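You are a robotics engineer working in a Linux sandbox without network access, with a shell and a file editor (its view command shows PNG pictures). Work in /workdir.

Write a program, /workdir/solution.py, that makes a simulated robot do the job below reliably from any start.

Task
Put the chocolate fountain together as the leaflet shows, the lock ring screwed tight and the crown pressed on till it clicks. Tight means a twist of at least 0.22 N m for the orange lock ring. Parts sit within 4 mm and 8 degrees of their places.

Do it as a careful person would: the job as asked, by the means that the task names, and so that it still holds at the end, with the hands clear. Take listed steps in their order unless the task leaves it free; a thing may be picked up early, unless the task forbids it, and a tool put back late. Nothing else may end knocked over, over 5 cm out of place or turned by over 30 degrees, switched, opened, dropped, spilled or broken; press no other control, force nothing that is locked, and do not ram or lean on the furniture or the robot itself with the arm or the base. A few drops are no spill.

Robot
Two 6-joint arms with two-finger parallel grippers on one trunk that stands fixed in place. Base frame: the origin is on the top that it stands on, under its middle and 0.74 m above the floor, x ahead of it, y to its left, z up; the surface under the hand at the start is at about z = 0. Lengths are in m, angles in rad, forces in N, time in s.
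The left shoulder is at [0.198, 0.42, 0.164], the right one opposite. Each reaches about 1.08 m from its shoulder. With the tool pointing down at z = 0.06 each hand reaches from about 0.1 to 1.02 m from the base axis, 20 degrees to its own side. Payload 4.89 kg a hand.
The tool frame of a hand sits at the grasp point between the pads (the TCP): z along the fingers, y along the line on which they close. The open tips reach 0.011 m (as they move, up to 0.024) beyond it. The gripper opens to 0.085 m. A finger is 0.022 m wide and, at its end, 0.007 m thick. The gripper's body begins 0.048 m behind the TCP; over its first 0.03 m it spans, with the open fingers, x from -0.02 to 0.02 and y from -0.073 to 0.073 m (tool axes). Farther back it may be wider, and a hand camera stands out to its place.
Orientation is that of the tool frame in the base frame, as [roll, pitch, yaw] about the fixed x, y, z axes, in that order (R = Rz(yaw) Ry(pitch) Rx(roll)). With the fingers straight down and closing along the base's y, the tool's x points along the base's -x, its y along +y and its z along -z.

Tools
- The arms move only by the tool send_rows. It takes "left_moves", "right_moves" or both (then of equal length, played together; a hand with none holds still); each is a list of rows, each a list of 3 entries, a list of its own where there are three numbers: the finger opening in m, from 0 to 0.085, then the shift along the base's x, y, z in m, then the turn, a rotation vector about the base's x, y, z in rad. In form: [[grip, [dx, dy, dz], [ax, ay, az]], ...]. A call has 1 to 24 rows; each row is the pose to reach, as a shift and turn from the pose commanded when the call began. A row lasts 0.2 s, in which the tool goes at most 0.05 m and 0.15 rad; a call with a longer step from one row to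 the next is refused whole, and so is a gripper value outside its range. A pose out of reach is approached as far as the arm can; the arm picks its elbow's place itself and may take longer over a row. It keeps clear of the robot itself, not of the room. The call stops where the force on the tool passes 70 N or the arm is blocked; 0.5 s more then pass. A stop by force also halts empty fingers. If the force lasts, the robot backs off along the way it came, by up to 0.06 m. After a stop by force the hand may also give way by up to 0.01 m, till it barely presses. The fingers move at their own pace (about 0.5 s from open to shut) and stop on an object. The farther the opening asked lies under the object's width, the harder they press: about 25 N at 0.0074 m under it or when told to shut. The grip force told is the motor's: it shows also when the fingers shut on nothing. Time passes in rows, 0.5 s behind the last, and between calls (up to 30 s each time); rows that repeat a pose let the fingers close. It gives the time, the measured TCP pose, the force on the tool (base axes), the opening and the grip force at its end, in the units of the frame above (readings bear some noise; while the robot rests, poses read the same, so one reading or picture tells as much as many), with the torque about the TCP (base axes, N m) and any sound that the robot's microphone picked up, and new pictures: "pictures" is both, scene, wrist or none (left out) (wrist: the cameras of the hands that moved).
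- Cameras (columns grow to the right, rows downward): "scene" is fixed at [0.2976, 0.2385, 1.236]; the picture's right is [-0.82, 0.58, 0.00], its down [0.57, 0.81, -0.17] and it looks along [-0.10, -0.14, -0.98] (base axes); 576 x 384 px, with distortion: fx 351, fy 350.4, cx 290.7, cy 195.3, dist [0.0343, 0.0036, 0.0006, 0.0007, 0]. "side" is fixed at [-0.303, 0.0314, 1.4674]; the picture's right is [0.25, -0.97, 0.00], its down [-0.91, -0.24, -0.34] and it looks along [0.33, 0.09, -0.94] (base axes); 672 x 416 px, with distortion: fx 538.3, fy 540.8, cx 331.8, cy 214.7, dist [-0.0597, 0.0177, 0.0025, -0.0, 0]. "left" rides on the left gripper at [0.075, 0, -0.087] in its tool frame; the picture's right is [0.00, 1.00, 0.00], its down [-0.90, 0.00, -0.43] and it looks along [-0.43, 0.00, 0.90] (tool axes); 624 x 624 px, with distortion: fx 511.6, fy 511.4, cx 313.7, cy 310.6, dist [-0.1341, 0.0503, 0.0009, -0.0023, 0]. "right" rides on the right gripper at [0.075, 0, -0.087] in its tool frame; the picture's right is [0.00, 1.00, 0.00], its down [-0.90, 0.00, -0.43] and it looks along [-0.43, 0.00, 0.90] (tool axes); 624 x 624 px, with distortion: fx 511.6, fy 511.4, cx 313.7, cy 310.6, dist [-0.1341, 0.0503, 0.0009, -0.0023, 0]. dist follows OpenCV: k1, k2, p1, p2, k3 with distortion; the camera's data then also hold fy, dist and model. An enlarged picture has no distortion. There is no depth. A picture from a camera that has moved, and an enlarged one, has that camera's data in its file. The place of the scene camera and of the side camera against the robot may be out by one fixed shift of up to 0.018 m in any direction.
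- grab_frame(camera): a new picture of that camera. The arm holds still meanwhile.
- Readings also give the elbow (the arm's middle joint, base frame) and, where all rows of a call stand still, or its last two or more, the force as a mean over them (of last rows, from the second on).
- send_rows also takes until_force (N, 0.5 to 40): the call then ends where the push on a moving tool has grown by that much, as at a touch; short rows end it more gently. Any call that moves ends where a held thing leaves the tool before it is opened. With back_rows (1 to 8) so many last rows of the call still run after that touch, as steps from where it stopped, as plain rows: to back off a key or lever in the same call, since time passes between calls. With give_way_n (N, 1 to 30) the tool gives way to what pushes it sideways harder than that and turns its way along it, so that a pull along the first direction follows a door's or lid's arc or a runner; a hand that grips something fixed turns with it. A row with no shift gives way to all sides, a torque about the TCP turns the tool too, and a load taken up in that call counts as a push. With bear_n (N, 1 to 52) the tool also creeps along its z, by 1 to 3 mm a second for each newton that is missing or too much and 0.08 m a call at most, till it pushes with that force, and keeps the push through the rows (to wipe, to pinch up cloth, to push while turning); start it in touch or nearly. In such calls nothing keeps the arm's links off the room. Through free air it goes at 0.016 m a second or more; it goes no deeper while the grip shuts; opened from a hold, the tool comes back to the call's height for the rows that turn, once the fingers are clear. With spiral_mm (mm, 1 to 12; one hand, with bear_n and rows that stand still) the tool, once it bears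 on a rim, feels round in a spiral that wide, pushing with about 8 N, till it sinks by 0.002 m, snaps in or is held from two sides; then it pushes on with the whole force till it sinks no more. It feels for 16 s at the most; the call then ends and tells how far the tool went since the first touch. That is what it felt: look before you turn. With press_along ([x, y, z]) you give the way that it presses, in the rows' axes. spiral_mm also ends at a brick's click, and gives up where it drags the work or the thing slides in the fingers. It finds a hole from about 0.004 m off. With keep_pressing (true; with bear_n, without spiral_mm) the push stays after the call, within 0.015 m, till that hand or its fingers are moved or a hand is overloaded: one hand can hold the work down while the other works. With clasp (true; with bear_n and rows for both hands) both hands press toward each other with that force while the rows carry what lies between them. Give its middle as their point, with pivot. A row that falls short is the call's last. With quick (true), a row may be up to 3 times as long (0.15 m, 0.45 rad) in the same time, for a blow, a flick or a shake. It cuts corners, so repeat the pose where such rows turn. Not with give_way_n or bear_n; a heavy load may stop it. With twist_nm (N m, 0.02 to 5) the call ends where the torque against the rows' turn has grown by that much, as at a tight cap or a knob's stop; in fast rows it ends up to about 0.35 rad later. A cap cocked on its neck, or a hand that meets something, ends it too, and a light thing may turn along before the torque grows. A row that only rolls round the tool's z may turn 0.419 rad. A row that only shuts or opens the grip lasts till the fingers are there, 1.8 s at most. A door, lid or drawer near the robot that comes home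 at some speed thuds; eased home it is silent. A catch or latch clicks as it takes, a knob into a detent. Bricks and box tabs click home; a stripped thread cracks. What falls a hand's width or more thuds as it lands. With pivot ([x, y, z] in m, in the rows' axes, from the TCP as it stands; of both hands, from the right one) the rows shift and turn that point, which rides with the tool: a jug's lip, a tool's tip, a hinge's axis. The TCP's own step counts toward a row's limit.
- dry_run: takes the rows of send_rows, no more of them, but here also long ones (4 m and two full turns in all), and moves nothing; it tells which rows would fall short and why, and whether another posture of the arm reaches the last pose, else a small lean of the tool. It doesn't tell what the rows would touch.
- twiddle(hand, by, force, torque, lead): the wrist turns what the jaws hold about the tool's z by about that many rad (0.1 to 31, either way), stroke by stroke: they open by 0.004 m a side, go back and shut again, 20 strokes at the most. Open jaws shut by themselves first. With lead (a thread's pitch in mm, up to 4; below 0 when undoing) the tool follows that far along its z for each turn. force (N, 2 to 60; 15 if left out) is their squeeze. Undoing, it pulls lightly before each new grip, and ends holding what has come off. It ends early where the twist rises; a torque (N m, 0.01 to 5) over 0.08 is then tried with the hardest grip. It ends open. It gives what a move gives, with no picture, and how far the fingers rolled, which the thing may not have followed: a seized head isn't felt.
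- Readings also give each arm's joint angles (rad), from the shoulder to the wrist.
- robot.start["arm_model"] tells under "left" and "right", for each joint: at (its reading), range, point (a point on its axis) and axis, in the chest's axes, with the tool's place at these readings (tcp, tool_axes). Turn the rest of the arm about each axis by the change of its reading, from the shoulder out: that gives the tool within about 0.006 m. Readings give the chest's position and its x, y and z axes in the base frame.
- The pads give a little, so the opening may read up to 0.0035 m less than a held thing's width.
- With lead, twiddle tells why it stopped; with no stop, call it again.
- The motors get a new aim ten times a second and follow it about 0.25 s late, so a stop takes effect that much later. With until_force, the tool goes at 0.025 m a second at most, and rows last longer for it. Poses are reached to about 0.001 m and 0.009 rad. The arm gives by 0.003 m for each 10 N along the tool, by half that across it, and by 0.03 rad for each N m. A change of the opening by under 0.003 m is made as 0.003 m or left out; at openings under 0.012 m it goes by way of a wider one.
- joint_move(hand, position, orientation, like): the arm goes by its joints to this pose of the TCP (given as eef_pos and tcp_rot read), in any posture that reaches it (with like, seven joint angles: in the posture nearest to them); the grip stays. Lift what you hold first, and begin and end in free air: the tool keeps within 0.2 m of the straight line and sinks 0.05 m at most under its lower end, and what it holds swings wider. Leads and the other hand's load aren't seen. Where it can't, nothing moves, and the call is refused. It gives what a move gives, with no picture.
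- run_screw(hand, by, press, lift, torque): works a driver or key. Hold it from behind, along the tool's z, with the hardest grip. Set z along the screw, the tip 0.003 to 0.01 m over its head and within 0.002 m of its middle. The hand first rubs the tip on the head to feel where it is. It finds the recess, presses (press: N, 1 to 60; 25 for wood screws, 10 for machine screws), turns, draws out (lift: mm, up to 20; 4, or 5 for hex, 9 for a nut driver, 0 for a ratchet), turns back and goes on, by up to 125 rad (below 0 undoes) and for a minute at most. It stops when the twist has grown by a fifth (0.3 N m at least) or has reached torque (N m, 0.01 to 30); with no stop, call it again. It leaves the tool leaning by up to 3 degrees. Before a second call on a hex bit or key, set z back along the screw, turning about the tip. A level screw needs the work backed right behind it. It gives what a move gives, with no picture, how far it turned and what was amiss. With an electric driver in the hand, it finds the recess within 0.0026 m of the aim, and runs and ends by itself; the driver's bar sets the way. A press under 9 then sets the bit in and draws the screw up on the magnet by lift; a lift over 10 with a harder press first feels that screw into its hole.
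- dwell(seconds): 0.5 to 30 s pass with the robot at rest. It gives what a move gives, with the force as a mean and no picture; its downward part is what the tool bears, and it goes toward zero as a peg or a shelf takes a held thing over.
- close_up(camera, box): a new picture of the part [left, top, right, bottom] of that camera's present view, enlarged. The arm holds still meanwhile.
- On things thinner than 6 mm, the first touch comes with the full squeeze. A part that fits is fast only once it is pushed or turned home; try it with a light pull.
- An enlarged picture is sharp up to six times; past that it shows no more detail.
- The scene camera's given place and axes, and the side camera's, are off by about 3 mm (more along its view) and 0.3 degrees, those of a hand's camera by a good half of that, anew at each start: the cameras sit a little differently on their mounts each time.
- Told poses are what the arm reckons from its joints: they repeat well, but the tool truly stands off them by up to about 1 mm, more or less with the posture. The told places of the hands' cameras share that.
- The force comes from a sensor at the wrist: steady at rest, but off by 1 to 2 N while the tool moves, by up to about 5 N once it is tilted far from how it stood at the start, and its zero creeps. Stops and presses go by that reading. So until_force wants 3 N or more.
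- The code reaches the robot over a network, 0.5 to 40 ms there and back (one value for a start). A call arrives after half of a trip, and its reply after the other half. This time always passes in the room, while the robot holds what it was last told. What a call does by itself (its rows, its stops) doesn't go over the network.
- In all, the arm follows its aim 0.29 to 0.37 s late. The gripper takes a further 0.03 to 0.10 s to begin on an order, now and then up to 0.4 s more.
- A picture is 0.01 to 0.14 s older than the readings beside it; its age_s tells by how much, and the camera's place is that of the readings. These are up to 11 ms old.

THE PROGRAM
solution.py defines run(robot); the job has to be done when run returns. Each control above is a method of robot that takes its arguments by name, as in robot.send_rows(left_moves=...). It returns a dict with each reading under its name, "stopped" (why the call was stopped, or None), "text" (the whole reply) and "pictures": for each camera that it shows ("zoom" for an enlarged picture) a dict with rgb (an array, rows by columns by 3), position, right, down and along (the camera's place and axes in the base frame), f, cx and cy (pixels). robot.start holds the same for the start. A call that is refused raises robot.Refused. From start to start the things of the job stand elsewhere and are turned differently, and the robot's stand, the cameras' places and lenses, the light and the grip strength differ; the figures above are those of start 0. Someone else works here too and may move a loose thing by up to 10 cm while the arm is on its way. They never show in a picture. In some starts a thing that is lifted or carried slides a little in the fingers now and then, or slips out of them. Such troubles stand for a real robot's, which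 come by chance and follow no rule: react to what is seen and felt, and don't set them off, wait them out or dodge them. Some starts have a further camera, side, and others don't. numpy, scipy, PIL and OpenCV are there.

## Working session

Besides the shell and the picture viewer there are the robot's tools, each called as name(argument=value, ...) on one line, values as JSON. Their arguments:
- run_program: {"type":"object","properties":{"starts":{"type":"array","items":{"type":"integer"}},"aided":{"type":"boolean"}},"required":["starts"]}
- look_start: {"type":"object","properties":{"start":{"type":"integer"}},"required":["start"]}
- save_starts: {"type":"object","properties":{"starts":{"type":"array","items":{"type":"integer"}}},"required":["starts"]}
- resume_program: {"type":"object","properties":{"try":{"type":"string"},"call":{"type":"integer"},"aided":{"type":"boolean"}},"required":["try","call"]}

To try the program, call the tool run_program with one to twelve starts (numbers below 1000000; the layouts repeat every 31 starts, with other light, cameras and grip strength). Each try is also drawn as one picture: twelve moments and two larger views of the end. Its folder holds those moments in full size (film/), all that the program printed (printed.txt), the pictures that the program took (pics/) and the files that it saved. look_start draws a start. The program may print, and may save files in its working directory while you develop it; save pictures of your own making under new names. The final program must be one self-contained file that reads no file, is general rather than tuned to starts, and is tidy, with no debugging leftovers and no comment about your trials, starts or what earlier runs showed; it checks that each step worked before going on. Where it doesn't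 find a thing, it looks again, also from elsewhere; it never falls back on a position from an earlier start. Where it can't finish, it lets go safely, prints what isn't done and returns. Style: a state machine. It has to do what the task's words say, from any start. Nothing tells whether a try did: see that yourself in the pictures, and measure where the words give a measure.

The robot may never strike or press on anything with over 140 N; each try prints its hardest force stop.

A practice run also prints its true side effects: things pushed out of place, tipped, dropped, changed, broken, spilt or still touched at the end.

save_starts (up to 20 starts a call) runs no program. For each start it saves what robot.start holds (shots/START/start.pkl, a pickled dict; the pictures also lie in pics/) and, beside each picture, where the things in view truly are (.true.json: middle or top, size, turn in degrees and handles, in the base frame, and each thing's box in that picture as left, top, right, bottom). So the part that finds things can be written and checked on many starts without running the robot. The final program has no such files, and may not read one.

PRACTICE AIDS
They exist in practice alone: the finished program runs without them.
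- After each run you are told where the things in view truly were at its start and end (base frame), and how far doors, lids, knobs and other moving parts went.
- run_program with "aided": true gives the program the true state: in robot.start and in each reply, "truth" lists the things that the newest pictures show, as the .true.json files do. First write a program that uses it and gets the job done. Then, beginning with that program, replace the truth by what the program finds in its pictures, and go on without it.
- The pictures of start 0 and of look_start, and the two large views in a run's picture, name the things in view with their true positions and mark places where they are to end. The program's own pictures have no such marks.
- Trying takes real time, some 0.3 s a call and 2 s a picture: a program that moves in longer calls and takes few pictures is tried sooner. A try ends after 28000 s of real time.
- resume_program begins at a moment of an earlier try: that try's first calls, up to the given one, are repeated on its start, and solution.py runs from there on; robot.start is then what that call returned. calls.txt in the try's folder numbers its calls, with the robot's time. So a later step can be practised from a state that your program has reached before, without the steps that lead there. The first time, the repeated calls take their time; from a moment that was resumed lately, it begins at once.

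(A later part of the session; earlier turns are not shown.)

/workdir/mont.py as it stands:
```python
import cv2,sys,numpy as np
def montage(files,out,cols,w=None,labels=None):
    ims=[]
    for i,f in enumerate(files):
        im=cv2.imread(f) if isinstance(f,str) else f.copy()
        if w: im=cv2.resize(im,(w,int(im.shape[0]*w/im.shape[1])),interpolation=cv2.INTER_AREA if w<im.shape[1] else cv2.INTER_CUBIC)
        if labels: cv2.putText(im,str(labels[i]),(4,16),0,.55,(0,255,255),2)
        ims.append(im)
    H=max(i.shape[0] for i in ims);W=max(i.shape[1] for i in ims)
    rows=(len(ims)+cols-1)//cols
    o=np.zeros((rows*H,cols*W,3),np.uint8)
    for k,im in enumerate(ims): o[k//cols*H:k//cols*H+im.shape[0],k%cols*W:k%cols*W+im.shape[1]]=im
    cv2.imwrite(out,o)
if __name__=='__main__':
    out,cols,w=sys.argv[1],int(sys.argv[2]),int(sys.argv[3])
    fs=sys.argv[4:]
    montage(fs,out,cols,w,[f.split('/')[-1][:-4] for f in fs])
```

View /workdir/m.png

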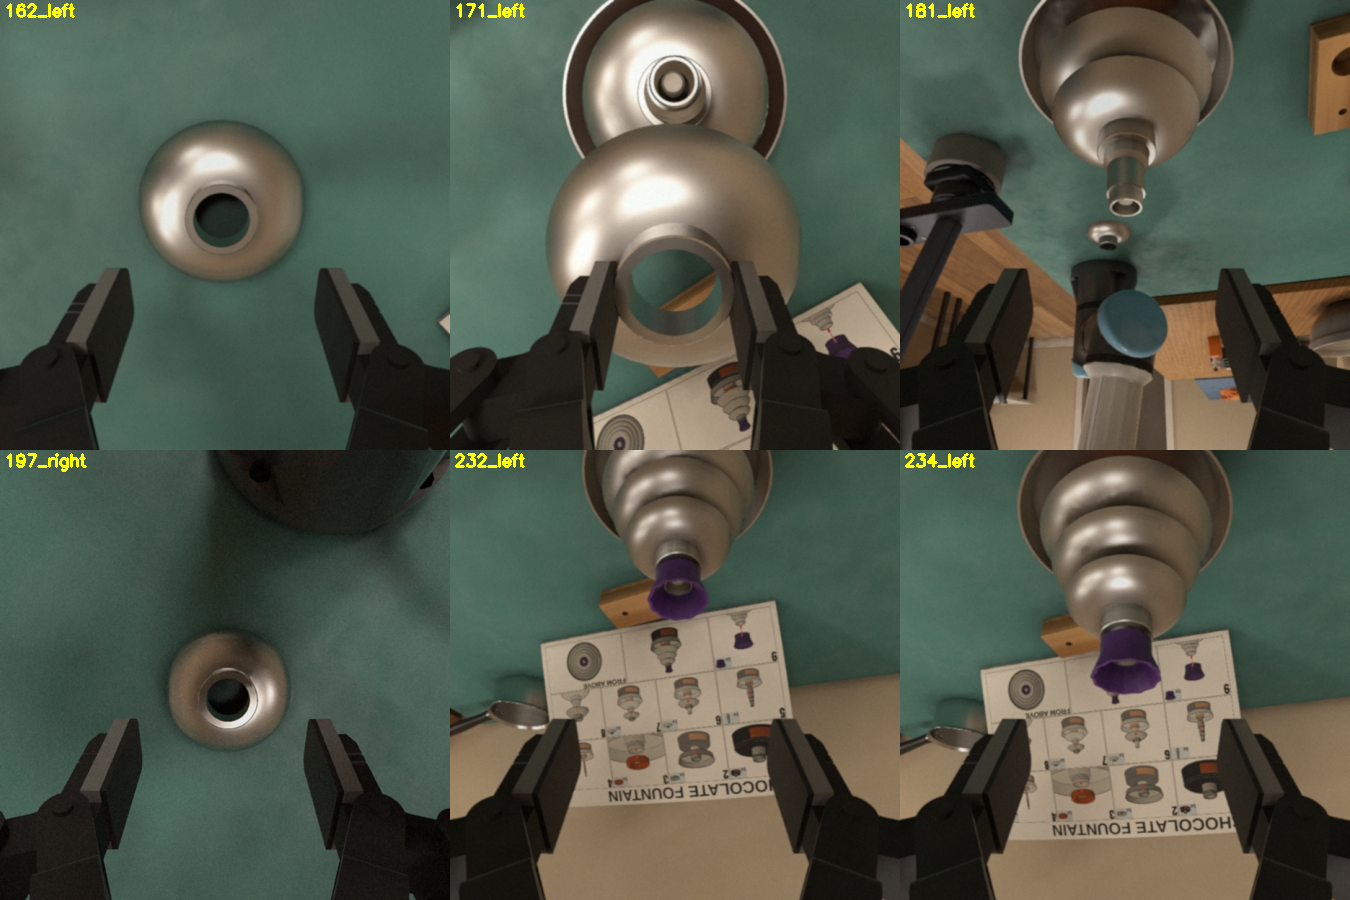

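run_program(starts=[3128,3129,3130,3100,3101,3102,3103,3104,3105,3106,3107,3108], aided=false)

```text
start 3128: the program ran to its end; ended at 584 s after 208 calls; force stops 0; side effects: none; picture: runs/056_start3128/film.png
truly, at the start (base frame, m): fountain base middle [0.372, 0.188, 0.046], turned 110.0 degrees; fountain basin middle [0.248, 0.51, 0.016], turned 94.0 degrees; white auger middle [0.431, -0.108, 0.082], turned -88.0 degrees; fountain column middle [0.525, -0.005, 0.071], turned 39.0 degrees; large tier middle [0.246, -0.025, 0.018], turned -119.0 degrees; medium tier middle [0.445, -0.244, 0.017], turned 131.0 degrees; small tier middle [0.224, -0.183, 0.015], turned -176.0 degrees; orange lock ring middle [0.202, 0.246, 0.007], turned -165.0 degrees; purple crown middle [0.515, 0.299, 0.012], turned -46.0 degrees; leaflet middle [0.691, 0.21, 0.133], turned -84.0 degrees; milk pan middle [0.68, -0.41, 0.049], turned -90.0 degrees; drying block middle [0.429, -0.072, 0.015], turned -88.0 degrees
truly, at the end (base frame, m): fountain base middle [0.371, 0.188, 0.046], turned 108.0 degrees; fountain basin middle [0.371, 0.188, 0.071], turned 34.0 degrees; white auger middle [0.371, 0.188, 0.134], turned -58.0 degrees; fountain column middle [0.371, 0.188, 0.143], turned 54.0 degrees; large tier middle [0.371, 0.188, 0.121], turned -90.0 degrees; medium tier middle [0.371, 0.188, 0.154], turned 161.0 degrees; small tier middle [0.371, 0.188, 0.184], turned -146.0 degrees; orange lock ring middle [0.371, 0.188, 0.084], turned -174.0 degrees; purple crown middle [0.371, 0.188, 0.216], turned -60.0 degrees
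basin: the fingers met something on their way down
basin: it is not where it was
basin: fitted, -0.1 mm from its seat, leaning by 0.1 degrees
lock ring: screwed tight with 0.35 N m, -0.2 mm from its seat, leaning by 1.1 degrees
auger: fitted, -0.5 mm from its seat, leaning by 0.1 degrees
column: fitted, -0.0 mm from its seat, leaning by 0.1 degrees
large tier: fitted, +0.4 mm from its seat, leaning by 0.2 degrees
medium tier: fitted, +0.4 mm from its seat, leaning by 0.4 degrees
small tier: fitted, +0.3 mm from its seat, leaning by 0.4 degrees
crown: clicked home, -0.1 mm from its seat, leaning by 0.4 degrees
The fountain is put together.

start 3129: the program ran to its end; ended at 798 s after 265 calls; force stops 0; side effects: none; picture: runs/056_start3129/film.png
truly, at the start (base frame, m): fountain base middle [0.074, 0.172, 0.046], turned 99.0 degrees; fountain basin middle [0.33, 0.457, 0.016], turned 70.0 degrees; white auger middle [0.41, -0.114, 0.082], turned -76.0 degrees; fountain column middle [0.344, 0.062, 0.071], turned 128.0 degrees; large tier middle [0.176, -0.054, 0.018], turned 50.0 degrees; medium tier middle [0.362, -0.259, 0.017], turned 176.0 degrees; small tier middle [0.185, -0.296, 0.015], turned -132.0 degrees; orange lock ring middle [0.149, 0.511, 0.007], turned -171.0 degrees; purple crown middle [0.453, 0.25, 0.012], turned 168.0 degrees; leaflet middle [0.647, 0.204, 0.133], turned -94.0 degrees; drying block middle [0.401, -0.079, 0.015], turned -76.0 degrees; milk pan middle [0.63, -0.41, 0.049], turned -90.0 degrees
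truly, at the end (base frame, m): fountain base middle [0.074, 0.172, 0.046], turned 99.0 degrees; fountain basin middle [0.075, 0.172, 0.071], turned -49.0 degrees; white auger middle [0.075, 0.171, 0.134], turned -30.0 degrees; fountain column middle [0.074, 0.171, 0.143], turned 159.0 degrees; large tier middle [0.074, 0.171, 0.121], turned 49.0 degrees; medium tier middle [0.074, 0.171, 0.154], turned -161.0 degrees; small tier middle [0.074, 0.171, 0.184], turned 138.0 degrees; orange lock ring middle [0.074, 0.172, 0.084], turned -6.0 degrees; purple crown middle [0.074, 0.171, 0.216], turned -164.0 degrees; milk pan middle [0.63, -0.41, 0.049], turned -90.0 degrees
basin: the right arm finds no way
basin: fitted, -0.2 mm from its seat, leaning by 0.2 degrees
lock ring: it is not where it was
lock ring: screwed tight with 0.44 N m, -0.8 mm from its seat, leaning by 0.8 degrees
auger: fitted, +1.1 mm from its seat, leaning by 1.0 degrees
column: fitted, -0.4 mm from its seat, leaning by 0.3 degrees
large tier: fitted, +0.2 mm from its seat, leaning by 0.4 degrees
medium tier: fitted, +0.3 mm from its seat, leaning by 0.7 degrees
small tier: fitted, +0.2 mm from its seat, leaning by 0.4 degrees
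crown: clicked home, -0.4 mm from its seat, leaning by 0.3 degrees
The fountain is put together.

start 3130: the program ran to its end; ended at 518 s after 192 calls; force stops 0; side effects: none; picture: runs/056_start3130/film.png
truly, at the start (base frame, m): fountain base middle [0.343, 0.207, 0.046], turned -93.0 degrees; fountain basin middle [0.306, 0.449, 0.016], turned -120.0 degrees; white auger middle [0.45, -0.041, 0.082], turned -114.0 degrees; fountain column middle [0.512, 0.232, 0.071], turned 4.0 degrees; large tier middle [0.246, 0.033, 0.018], turned 165.0 degrees; medium tier middle [0.472, -0.199, 0.017], turned 88.0 degrees; small tier middle [0.288, -0.173, 0.015], turned -148.0 degrees; orange lock ring middle [0.46, 0.691, 0.007], turned 40.0 degrees; purple crown middle [0.491, 0.4, 0.012], turned -129.0 degrees; drying block middle [0.465, -0.008, 0.015], turned -114.0 degrees; leaflet middle [0.678, 0.247, 0.133], turned -81.0 degrees; milk pan middle [0.68, -0.31, 0.049], turned -90.0 degrees
truly, at the end (base frame, m): fountain base middle [0.342, 0.208, 0.046], turned -93.0 degrees; fountain basin middle [0.341, 0.207, 0.071], turned -161.0 degrees; white auger middle [0.341, 0.208, 0.134], turned -85.0 degrees; fountain column middle [0.341, 0.208, 0.143], turned -11.0 degrees; large tier middle [0.342, 0.208, 0.121], turned -173.0 degrees; medium tier middle [0.342, 0.208, 0.154], turned 123.0 degrees; small tier middle [0.342, 0.208, 0.184], turned -103.0 degrees; orange lock ring middle [0.342, 0.208, 0.084], turned -34.0 degrees; purple crown middle [0.341, 0.208, 0.216], turned -158.0 degrees
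basin: fitted, +0.9 mm from its seat, leaning by 0.1 degrees
lock ring: screwed tight with 0.38 N m, +0.5 mm from its seat, leaning by 0.8 degrees
auger: fitted, -1.3 mm from its seat, leaning by 0.8 degrees
column: fitted, +1.1 mm from its seat, leaning by 0.2 degrees
large tier: fitted, +0.9 mm from its seat, leaning by 0.6 degrees
medium tier: it is not where it was
medium tier: fitted, +1.2 mm from its seat, leaning by 0.3 degrees
small tier: fitted, +1.2 mm from its seat, leaning by 0.6 degrees
crown: clicked home, +0.5 mm from its seat, leaning by 0.0 degrees
The fountain is put together.

start 3100: the program ran to its end; ended at 589 s after 209 calls; force stops 0; side effects: none; picture: runs/056_start3100/film.png
truly, at the start (base frame, m): fountain base middle [0.235, 0.164, 0.046], turned -180.0 degrees; fountain basin middle [0.268, 0.378, 0.016], turned 175.0 degrees; white auger middle [0.413, 0.008, 0.082], turned -92.0 degrees; fountain column middle [0.028, -0.128, 0.071], turned -30.0 degrees; large tier middle [0.229, -0.026, 0.018], turned -128.0 degrees; medium tier middle [0.409, -0.196, 0.017], turned 70.0 degrees; small tier middle [0.137, -0.248, 0.015], turned 88.0 degrees; orange lock ring middle [0.087, 0.572, 0.007], turned 134.0 degrees; purple crown middle [0.339, 0.544, 0.012], turned -138.0 degrees; leaflet middle [0.636, 0.15, 0.133], turned -86.0 degrees; drying block middle [0.415, 0.044, 0.015], turned -92.0 degrees; milk pan middle [0.63, -0.41, 0.049], turned -90.0 degrees
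truly, at the end (base frame, m): fountain base middle [0.235, 0.164, 0.046], turned 180.0 degrees; fountain basin middle [0.235, 0.164, 0.071], turned 115.0 degrees; white auger middle [0.235, 0.165, 0.134], turned -92.0 degrees; fountain column middle [0.234, 0.165, 0.143], turned 30.0 degrees; large tier middle [0.235, 0.165, 0.121], turned -113.0 degrees; medium tier middle [0.235, 0.165, 0.154], turned 81.0 degrees; small tier middle [0.235, 0.165, 0.184], turned -10.0 degrees; orange lock ring middle [0.235, 0.164, 0.084], turned -9.0 degrees; purple crown middle [0.234, 0.165, 0.216], turned 149.0 degrees; milk pan middle [0.63, -0.41, 0.049], turned -90.0 degrees
basin: fitted, +0.9 mm from its seat, leaning by 0.2 degrees
lock ring: screwed tight with 0.38 N m, +0.4 mm from its seat, leaning by 0.7 degrees
auger: fitted, +1.7 mm from its seat, leaning by 0.8 degrees
column: fitted, +1.6 mm from its seat, leaning by 0.2 degrees
large tier: fitted, +1.5 mm from its seat, leaning by 0.5 degrees
medium tier: fitted, +1.4 mm from its seat, leaning by 0.8 degrees
small tier: the right arm was stopped: stopped in row 5 (right hand): the held thing left the tool; the commanded pose is now the measured one
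small tier: fitted, +0.8 mm from its seat, leaning by 0.7 degrees
crown: clicked home, +0.2 mm from its seat, leaning by 0.3 degrees
The fountain is put together.

start 3101: the program ran to its end; ended at 583 s after 201 calls; force stops 0; side effects: none; picture: runs/056_start3101/film.png
truly, at the start (base frame, m): fountain base middle [0.238, 0.095, 0.046], turned 60.0 degrees; fountain basin middle [0.344, 0.343, 0.016], turned 153.0 degrees; white auger middle [0.479, -0.062, 0.082], turned -86.0 degrees; fountain column middle [0.259, -0.238, 0.071], turned 139.0 degrees; large tier middle [0.213, -0.122, 0.018], turned -91.0 degrees; medium tier middle [0.365, -0.347, 0.017], turned 174.0 degrees; small tier middle [0.062, -0.275, 0.015], turned -16.0 degrees; orange lock ring middle [0.198, 0.55, 0.007], turned 44.0 degrees; purple crown middle [0.078, 0.235, 0.012], turned 20.0 degrees; leaflet middle [0.643, 0.143, 0.133], turned -95.0 degrees; drying block middle [0.476, -0.026, 0.015], turned -86.0 degrees; milk pan middle [0.63, -0.46, 0.049], turned -90.0 degrees
truly, at the end (base frame, m): fountain base middle [0.237, 0.096, 0.046], turned 59.0 degrees; fountain basin middle [0.237, 0.095, 0.071], turned 93.0 degrees; white auger middle [0.237, 0.095, 0.134], turned -87.0 degrees; fountain column middle [0.238, 0.096, 0.143], turned -176.0 degrees; large tier middle [0.238, 0.096, 0.121], turned -106.0 degrees; medium tier middle [0.238, 0.096, 0.154], turned -106.0 degrees; small tier middle [0.238, 0.096, 0.184], turned -46.0 degrees; orange lock ring middle [0.237, 0.096, 0.084], turned -95.0 degrees; purple crown middle [0.238, 0.096, 0.216], turned 21.0 degrees
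basin: fitted, +1.2 mm from its seat, leaning by 0.1 degrees
lock ring: screwed tight with 0.42 N m, -0.3 mm from its seat, leaning by 0.4 degrees
auger: fitted, -1.4 mm from its seat, leaning by 6.5 degrees
column: fitted, +0.6 mm from its seat, leaning by 0.0 degrees
large tier: fitted, +0.7 mm from its seat, leaning by 0.6 degrees
medium tier: fitted, +0.8 mm from its seat, leaning by 0.2 degrees
small tier: fitted, +1.5 mm from its seat, leaning by 0.5 degrees
crown: clicked home, +0.7 mm from its seat, leaning by 0.1 degrees
The fountain is put together.

start 3102: the program ran to its end; ended at 638 s after 223 calls; force stops 0; side effects: none; picture: runs/056_start3102/film.png
truly, at the start (base frame, m): fountain base middle [0.283, 0.055, 0.046], turned -95.0 degrees; fountain basin middle [0.053, 0.217, 0.016], turned 127.0 degrees; white auger middle [0.388, -0.153, 0.082], turned -98.0 degrees; fountain column middle [0.399, 0.235, 0.071], turned 121.0 degrees; large tier middle [0.233, -0.141, 0.018], turned -94.0 degrees; medium tier middle [0.458, -0.318, 0.017], turned -31.0 degrees; small tier middle [0.253, -0.344, 0.015], turned 18.0 degrees; orange lock ring middle [0.327, 0.351, 0.007], turned -168.0 degrees; purple crown middle [0.389, 0.549, 0.012], turned 147.0 degrees; leaflet middle [0.588, 0.14, 0.133], turned -79.0 degrees; milk pan middle [0.63, -0.46, 0.049], turned -90.0 degrees; drying block middle [0.393, -0.118, 0.015], turned -98.0 degrees
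truly, at the end (base frame, m): fountain base middle [0.282, 0.055, 0.046], turned -97.0 degrees; fountain basin middle [0.282, 0.055, 0.071], turned 171.0 degrees; white auger middle [0.282, 0.055, 0.134], turned -84.0 degrees; fountain column middle [0.282, 0.055, 0.143], turned 86.0 degrees; large tier middle [0.282, 0.055, 0.121], turned -74.0 degrees; medium tier middle [0.282, 0.055, 0.155], turned -16.0 degrees; small tier middle [0.282, 0.055, 0.184], turned 78.0 degrees; orange lock ring middle [0.282, 0.055, 0.084], turned 122.0 degrees; purple crown middle [0.282, 0.055, 0.216], turned 58.0 degrees
basin: the fingers met something on their way down
basin: it is not where it was
basin: fitted, +0.1 mm from its seat, leaning by 0.2 degrees
lock ring: screwed tight with 0.36 N m, -0.5 mm from its seat, leaning by 0.5 degrees
auger: fitted, +1.7 mm from its seat, leaning by 1.4 degrees
column: the left arm was stopped: stopped in row 7 (left hand): the held thing left the tool; the commanded pose is now the measured one
column: fitted, +0.4 mm from its seat, leaning by 0.2 degrees
large tier: fitted, +0.5 mm from its seat, leaning by 0.3 degrees
medium tier: fitted, +0.6 mm from its seat, leaning by 0.5 degrees
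small tier: fitted, +1.2 mm from its seat, leaning by 0.3 degrees
crown: clicked home, +0.3 mm from its seat, leaning by 0.5 degrees
The fountain is put together.

start 3103: the program ran to its end; ended at 548 s after 195 calls; force stops 0; side effects: none; picture: runs/056_start3103/film.png
truly, at the start (base frame, m): fountain base middle [0.314, -0.042, 0.046], turned -52.0 degrees; fountain basin middle [0.111, 0.209, 0.016], turned 57.0 degrees; white auger middle [0.439, -0.349, 0.082], turned -95.0 degrees; fountain column middle [0.11, -0.187, 0.071], turned 61.0 degrees; large tier middle [0.303, -0.285, 0.018], turned -170.0 degrees; medium tier middle [0.409, -0.497, 0.017], turned 110.0 degrees; small tier middle [0.224, -0.477, 0.015], turned -60.0 degrees; orange lock ring middle [0.415, 0.243, 0.007], turned -85.0 degrees; purple crown middle [0.465, -0.069, 0.012], turned 6.0 degrees; milk pan middle [0.68, -0.61, 0.049], turned -90.0 degrees; leaflet middle [0.665, -0.021, 0.133], turned -82.0 degrees; drying block middle [0.443, -0.314, 0.015], turned -95.0 degrees
truly, at the end (base frame, m): fountain base middle [0.314, -0.041, 0.046], turned -55.0 degrees; fountain basin middle [0.314, -0.041, 0.071], turned 54.0 degrees; white auger middle [0.313, -0.041, 0.134], turned -80.0 degrees; fountain column middle [0.313, -0.041, 0.143], turned 61.0 degrees; large tier middle [0.313, -0.041, 0.121], turned -141.0 degrees; medium tier middle [0.313, -0.041, 0.155], turned -175.0 degrees; small tier middle [0.313, -0.041, 0.184], turned 30.0 degrees; orange lock ring middle [0.314, -0.041, 0.084], turned -141.0 degrees; purple crown middle [0.313, -0.041, 0.216], turned 21.0 degrees
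basin: fitted, +0.4 mm from its seat, leaning by 0.2 degrees
lock ring: screwed tight with 0.43 N m, -0.0 mm from its seat, leaning by 0.4 degrees
auger: fitted, +1.3 mm from its seat, leaning by 1.5 degrees
column: fitted, +0.0 mm from its seat, leaning by 0.2 degrees
large tier: fitted, +0.1 mm from its seat, leaning by 0.2 degrees
medium tier: fitted, +0.8 mm from its seat, leaning by 0.3 degrees
small tier: fitted, +0.3 mm from its seat, leaning by 0.7 degrees
crown: clicked home, +0.4 mm from its seat, leaning by 0.1 degrees
The fountain is put together.

start 3104: the program ran to its end; ended at 587 s after 212 calls; force stops 0; side effects: none; picture: runs/056_start3104/film.png
truly, at the start (base frame, m): fountain base middle [0.284, 0.05, 0.046], turned -56.0 degrees; fountain basin middle [0.288, 0.27, 0.016], turned -174.0 degrees; white auger middle [0.414, -0.244, 0.082], turned -83.0 degrees; fountain column middle [0.463, -0.337, 0.071], turned 141.0 degrees; large tier middle [0.273, -0.225, 0.018], turned 101.0 degrees; medium tier middle [0.362, -0.46, 0.017], turned 128.0 degrees; small tier middle [0.06, -0.205, 0.015], turned 125.0 degrees; orange lock ring middle [0.074, 0.2, 0.007], turned 36.0 degrees; purple crown middle [0.489, 0.231, 0.012], turned 29.0 degrees; milk pan middle [0.63, -0.56, 0.049], turned -90.0 degrees; leaflet middle [0.587, -0.066, 0.133], turned -83.0 degrees; drying block middle [0.41, -0.209, 0.015], turned -83.0 degrees
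truly, at the end (base frame, m): fountain base middle [0.283, 0.051, 0.046], turned -56.0 degrees; fountain basin middle [0.283, 0.051, 0.071], turned 157.0 degrees; white auger middle [0.283, 0.051, 0.134], turned -68.0 degrees; fountain column middle [0.283, 0.05, 0.143], turned 160.0 degrees; large tier middle [0.283, 0.051, 0.121], turned 127.0 degrees; medium tier middle [0.283, 0.051, 0.154], turned -157.0 degrees; small tier middle [0.283, 0.05, 0.184], turned 119.0 degrees; orange lock ring middle [0.283, 0.051, 0.084], turned 27.0 degrees; purple crown middle [0.283, 0.05, 0.216], turned -1.0 degrees; milk pan middle [0.63, -0.56, 0.049], turned -90.0 degrees
basin: fitted, +0.9 mm from its seat, leaning by 0.1 degrees
lock ring: screwed tight with 0.41 N m, +0.7 mm from its seat, leaning by 0.9 degrees
auger: fitted, -0.1 mm from its seat, leaning by 5.4 degrees
column: fitted, +0.6 mm from its seat, leaning by 0.2 degrees
large tier: fitted, +0.7 mm from its seat, leaning by 0.1 degrees
medium tier: fitted, +0.7 mm from its seat, leaning by 0.5 degrees
small tier: the right arm was stopped: stopped in row 5 (right hand): the held thing left the tool; the commanded pose is now the measured one
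small tier: fitted, +0.7 mm from its seat, leaning by 0.5 degrees
crown: clicked home, +0.5 mm from its seat, leaning by 0.1 degrees
The fountain is put together.

start 3105: the program ran to its end; ended at 555 s after 197 calls; force stops 0; side effects: none; picture: runs/056_start3105/film.png
truly, at the start (base frame, m): fountain base middle [0.203, -0.004, 0.046], turned -69.0 degrees; fountain basin middle [0.125, 0.221, 0.016], turned -20.0 degrees; white auger middle [0.448, -0.246, 0.082], turned -98.0 degrees; fountain column middle [0.435, -0.005, 0.071], turned 178.0 degrees; large tier middle [0.28, -0.188, 0.018], turned 1.0 degrees; medium tier middle [0.41, -0.369, 0.017], turned 136.0 degrees; small tier middle [0.228, -0.404, 0.015], turned -175.0 degrees; orange lock ring middle [0.446, 0.278, 0.007], turned -11.0 degrees; purple crown middle [0.438, 0.074, 0.012], turned 86.0 degrees; leaflet middle [0.638, -0.086, 0.133], turned -88.0 degrees; milk pan middle [0.63, -0.56, 0.049], turned -90.0 degrees; drying block middle [0.453, -0.21, 0.015], turned -98.0 degrees
truly, at the end (base frame, m): fountain base middle [0.203, -0.003, 0.046], turned -69.0 degrees; fountain basin middle [0.203, -0.002, 0.071], turned -35.0 degrees; white auger middle [0.203, -0.003, 0.134], turned -98.0 degrees; fountain column middle [0.203, -0.003, 0.143], turned 162.0 degrees; large tier middle [0.203, -0.003, 0.121], turned 1.0 degrees; medium tier middle [0.203, -0.003, 0.154], turned 136.0 degrees; small tier middle [0.203, -0.003, 0.184], turned -85.0 degrees; orange lock ring middle [0.203, -0.003, 0.084], turned -63.0 degrees; purple crown middle [0.203, -0.003, 0.216], turned 56.0 degrees; milk pan middle [0.63, -0.56, 0.049], turned -90.0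 degrees
basin: fitted, -0.1 mm from its seat, leaning by 0.2 degrees
lock ring: screwed tight with 0.35 N m, -0.3 mm from its seat, leaning by 0.8 degrees
auger: fitted, +2.4 mm from its seat, leaning by 5.0 degrees
column: fitted, +0.1 mm from its seat, leaning by 0.2 degrees
large tier: fitted, +0.4 mm from its seat, leaning by 0.8 degrees
medium tier: fitted, +0.6 mm from its seat, leaning by 0.2 degrees
small tier: fitted, +0.2 mm from its seat, leaning by 0.4 degrees
crown: clicked home, +0.0 mm from its seat, leaning by 0.2 degrees
The fountain is put together.

start 3106: the program ran to its end; ended at 559 s after 201 calls; force stops 0; side effects: none; picture: runs/056_start3106/film.png
truly, at the start (base frame, m): fountain base middle [0.355, 0.194, 0.046], turned -103.0 degrees; fountain basin middle [0.356, 0.502, 0.016], turned -137.0 degrees; white auger middle [0.465, -0.087, 0.082], turned -106.0 degrees; fountain column middle [0.489, -0.196, 0.071], turned -129.0 degrees; large tier middle [0.252, -0.013, 0.018], turned -62.0 degrees; medium tier middle [0.368, -0.231, 0.017], turned 168.0 degrees; small tier middle [0.126, -0.228, 0.015], turned -8.0 degrees; orange lock ring middle [0.129, 0.248, 0.007], turned 166.0 degrees; purple crown middle [0.491, 0.339, 0.012], turned -6.0 degrees; leaflet middle [0.657, 0.029, 0.133], turned -96.0 degrees; drying block middle [0.475, -0.053, 0.015], turned -106.0 degrees; milk pan middle [0.68, -0.41, 0.049], turned -90.0 degrees
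truly, at the end (base frame, m): fountain base middle [0.355, 0.194, 0.046], turned -104.0 degrees; fountain basin middle [0.355, 0.193, 0.071], turned 162.0 degrees; white auger middle [0.354, 0.193, 0.134], turned -76.0 degrees; fountain column middle [0.355, 0.193, 0.143], turned -102.0 degrees; large tier middle [0.355, 0.193, 0.121], turned -32.0 degrees; medium tier middle [0.355, 0.193, 0.154], turned -143.0 degrees; small tier middle [0.355, 0.193, 0.184], turned 5.0 degrees; orange lock ring middle [0.355, 0.194, 0.084], turned 170.0 degrees; purple crown middle [0.355, 0.193, 0.216], turned -37.0 degrees
basin: fitted, +0.2 mm from its seat, leaning by 0.2 degrees
lock ring: screwed tight with 0.48 N m, -0.5 mm from its seat, leaning by 0.8 degrees
auger: fitted, -0.0 mm from its seat, leaning by 6.6 degrees
column: fitted, -0.0 mm from its seat, leaning by 0.1 degrees
large tier: fitted, +0.0 mm from its seat, leaning by 1.0 degrees
medium tier: fitted, +0.1 mm from its seat, leaning by 0.2 degrees
small tier: fitted, +0.8 mm from its seat, leaning by 0.4 degrees
crown: clicked home, +0.1 mm from its seat, leaning by 0.2 degrees
The fountain is put together.

start 3107: the program ran to its end; ended at 597 s after 221 calls; force stops 0; side effects: none; picture: runs/056_start3107/film.png
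truly, at the start (base frame, m): fountain base middle [0.282, -0.031, 0.046], turned -96.0 degrees; fountain basin middle [0.233, 0.219, 0.016], turned -149.0 degrees; white auger middle [0.446, -0.267, 0.082], turned -91.0 degrees; fountain column middle [0.416, 0.068, 0.071], turned -81.0 degrees; large tier middle [0.228, -0.209, 0.018], turned -82.0 degrees; medium tier middle [0.383, -0.429, 0.017], turned -168.0 degrees; small tier middle [0.188, -0.358, 0.015], turned -40.0 degrees; orange lock ring middle [0.243, 0.428, 0.007], turned 78.0 degrees; purple crown middle [0.433, 0.349, 0.012], turned -105.0 degrees; leaflet middle [0.616, 0.008, 0.133], turned -89.0 degrees; milk pan middle [0.63, -0.56, 0.049], turned -90.0 degrees; drying block middle [0.446, -0.231, 0.015], turned -91.0 degrees
truly, at the end (base frame, m): fountain base middle [0.282, -0.031, 0.046], turned -99.0 degrees; fountain basin middle [0.282, -0.031, 0.071], turned 178.0 degrees; white auger middle [0.282, -0.031, 0.134], turned -91.0 degrees; fountain column middle [0.282, -0.031, 0.143], turned -94.0 degrees; large tier middle [0.282, -0.031, 0.121], turned -66.0 degrees; medium tier middle [0.282, -0.031, 0.154], turned -93.0 degrees; small tier middle [0.282, -0.031, 0.184], turned 6.0 degrees; orange lock ring middle [0.282, -0.031, 0.084], turned -15.0 degrees; purple crown middle [0.282, -0.031, 0.216], turned -165.0 degrees; milk pan middle [0.63, -0.56, 0.049], turned -90.0 degrees
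basin: fitted, +0.1 mm from its seat, leaning by 0.1 degrees
lock ring: screwed tight with 0.36 N m, -0.2 mm from its seat, leaning by 0.4 degrees
auger: fitted, +0.8 mm from its seat, leaning by 5.2 degrees
column: the left arm was stopped: stopped in row 7 (left hand): the held thing left the tool; the commanded pose is now the measured one
column: fitted, +0.5 mm from its seat, leaning by 0.1 degrees
large tier: fitted, +0.8 mm from its seat, leaning by 0.5 degrees
medium tier: fitted, +0.5 mm from its seat, leaning by 0.4 degrees
small tier: fitted, +0.3 mm from its seat, leaning by 0.2 degrees
crown: clicked home, +0.4 mm from its seat, leaning by 0.3 degrees
The fountain is put together.

start 3108: the program ran to its end; ended at 596 s after 223 calls; force stops 0; side effects: none; picture: runs/056_start3108/film.png
truly, at the start (base frame, m): fountain base middle [0.407, 0.214, 0.046], turned -88.0 degrees; fountain basin middle [0.369, 0.45, 0.016], turned 16.0 degrees; white auger middle [0.404, -0.026, 0.082], turned -97.0 degrees; fountain column middle [0.501, -0.088, 0.071], turned 15.0 degrees; large tier middle [0.281, -0.039, 0.018], turned 3.0 degrees; medium tier middle [0.382, -0.301, 0.017], turned 133.0 degrees; small tier middle [0.116, -0.058, 0.015], turned -75.0 degrees; orange lock ring middle [0.179, 0.486, 0.007], turned 5.0 degrees; purple crown middle [0.234, 0.216, 0.012], turned 139.0 degrees; drying block middle [0.409, 0.01, 0.015], turned -97.0 degrees; leaflet middle [0.666, 0.232, 0.133], turned -82.0 degrees; milk pan middle [0.68, -0.36, 0.049], turned -90.0 degrees
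truly, at the end (base frame, m): fountain base middle [0.406, 0.215, 0.046], turned -91.0 degrees; fountain basin middle [0.406, 0.215, 0.071], turned -31.0 degrees; white auger middle [0.406, 0.214, 0.134], turned -62.0 degrees; fountain column middle [0.406, 0.214, 0.143], turned 45.0 degrees; large tier middle [0.406, 0.214, 0.121], turned 33.0 degrees; medium tier middle [0.406, 0.214, 0.154], turned -180.0 degrees; small tier middle [0.406, 0.214, 0.184], turned -18.0 degrees; orange lock ring middle [0.406, 0.215, 0.084], turned -85.0 degrees; purple crown middle [0.406, 0.214, 0.216], turned 151.0 degrees
basin: fitted, +0.2 mm from its seat, leaning by 0.2 degrees
lock ring: it holds a twist of only 0.04 N m
lock ring: screwed tight with 0.41 N m, -0.1 mm from its seat, leaning by 0.6 degrees
auger: fitted, -2.8 mm from its seat, leaning by 6.8 degrees
column: fitted, +0.5 mm from its seat, leaning by 0.4 degrees
large tier: fitted, +0.9 mm from its seat, leaning by 0.7 degrees
medium tier: fitted, +0.8 mm from its seat, leaning by 0.4 degrees
small tier: fitted, +0.7 mm from its seat, leaning by 0.4 degrees
crown: clicked home, +0.2 mm from its seat, leaning by 0.4 degrees
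The fountain is put together.
```

```bash
cd /workdir; for s in 3128 3102; do ls runs/056_start$s/pics/*.png | sed -n 5,24p | xargs -n1 basename | tr '\n' ' '; echo; done; python3 mont.py m.png 6 260 $(ls runs/056_start3128/pics/*.png | sed -n 11,22p) $(ls runs/056_start3102/pics/*.png | sed -n 11,22p)
```

```text
006_right.png 009_left.png 012_right.png 015_left.png 018_right.png 020_right.png 027_left.png 030_left.png 033_left.png 036_left.png 039_left.png 048_left.png 053_left.png 056_left.png 059_left.png 065_left.png 074_left.png 076_left.png 080_left.png 085_left.png 
006_right.png 009_left.png 012_right.png 015_left.png 018_right.png 020_right.png 030_left.png 033_left.png 036_left.png 038_left.png 043_left.png 051_left.png 056_left.png 059_left.png 062_left.png 068_left.png 077_left.png 079_left.png 083_left.png 088_left.png 
```

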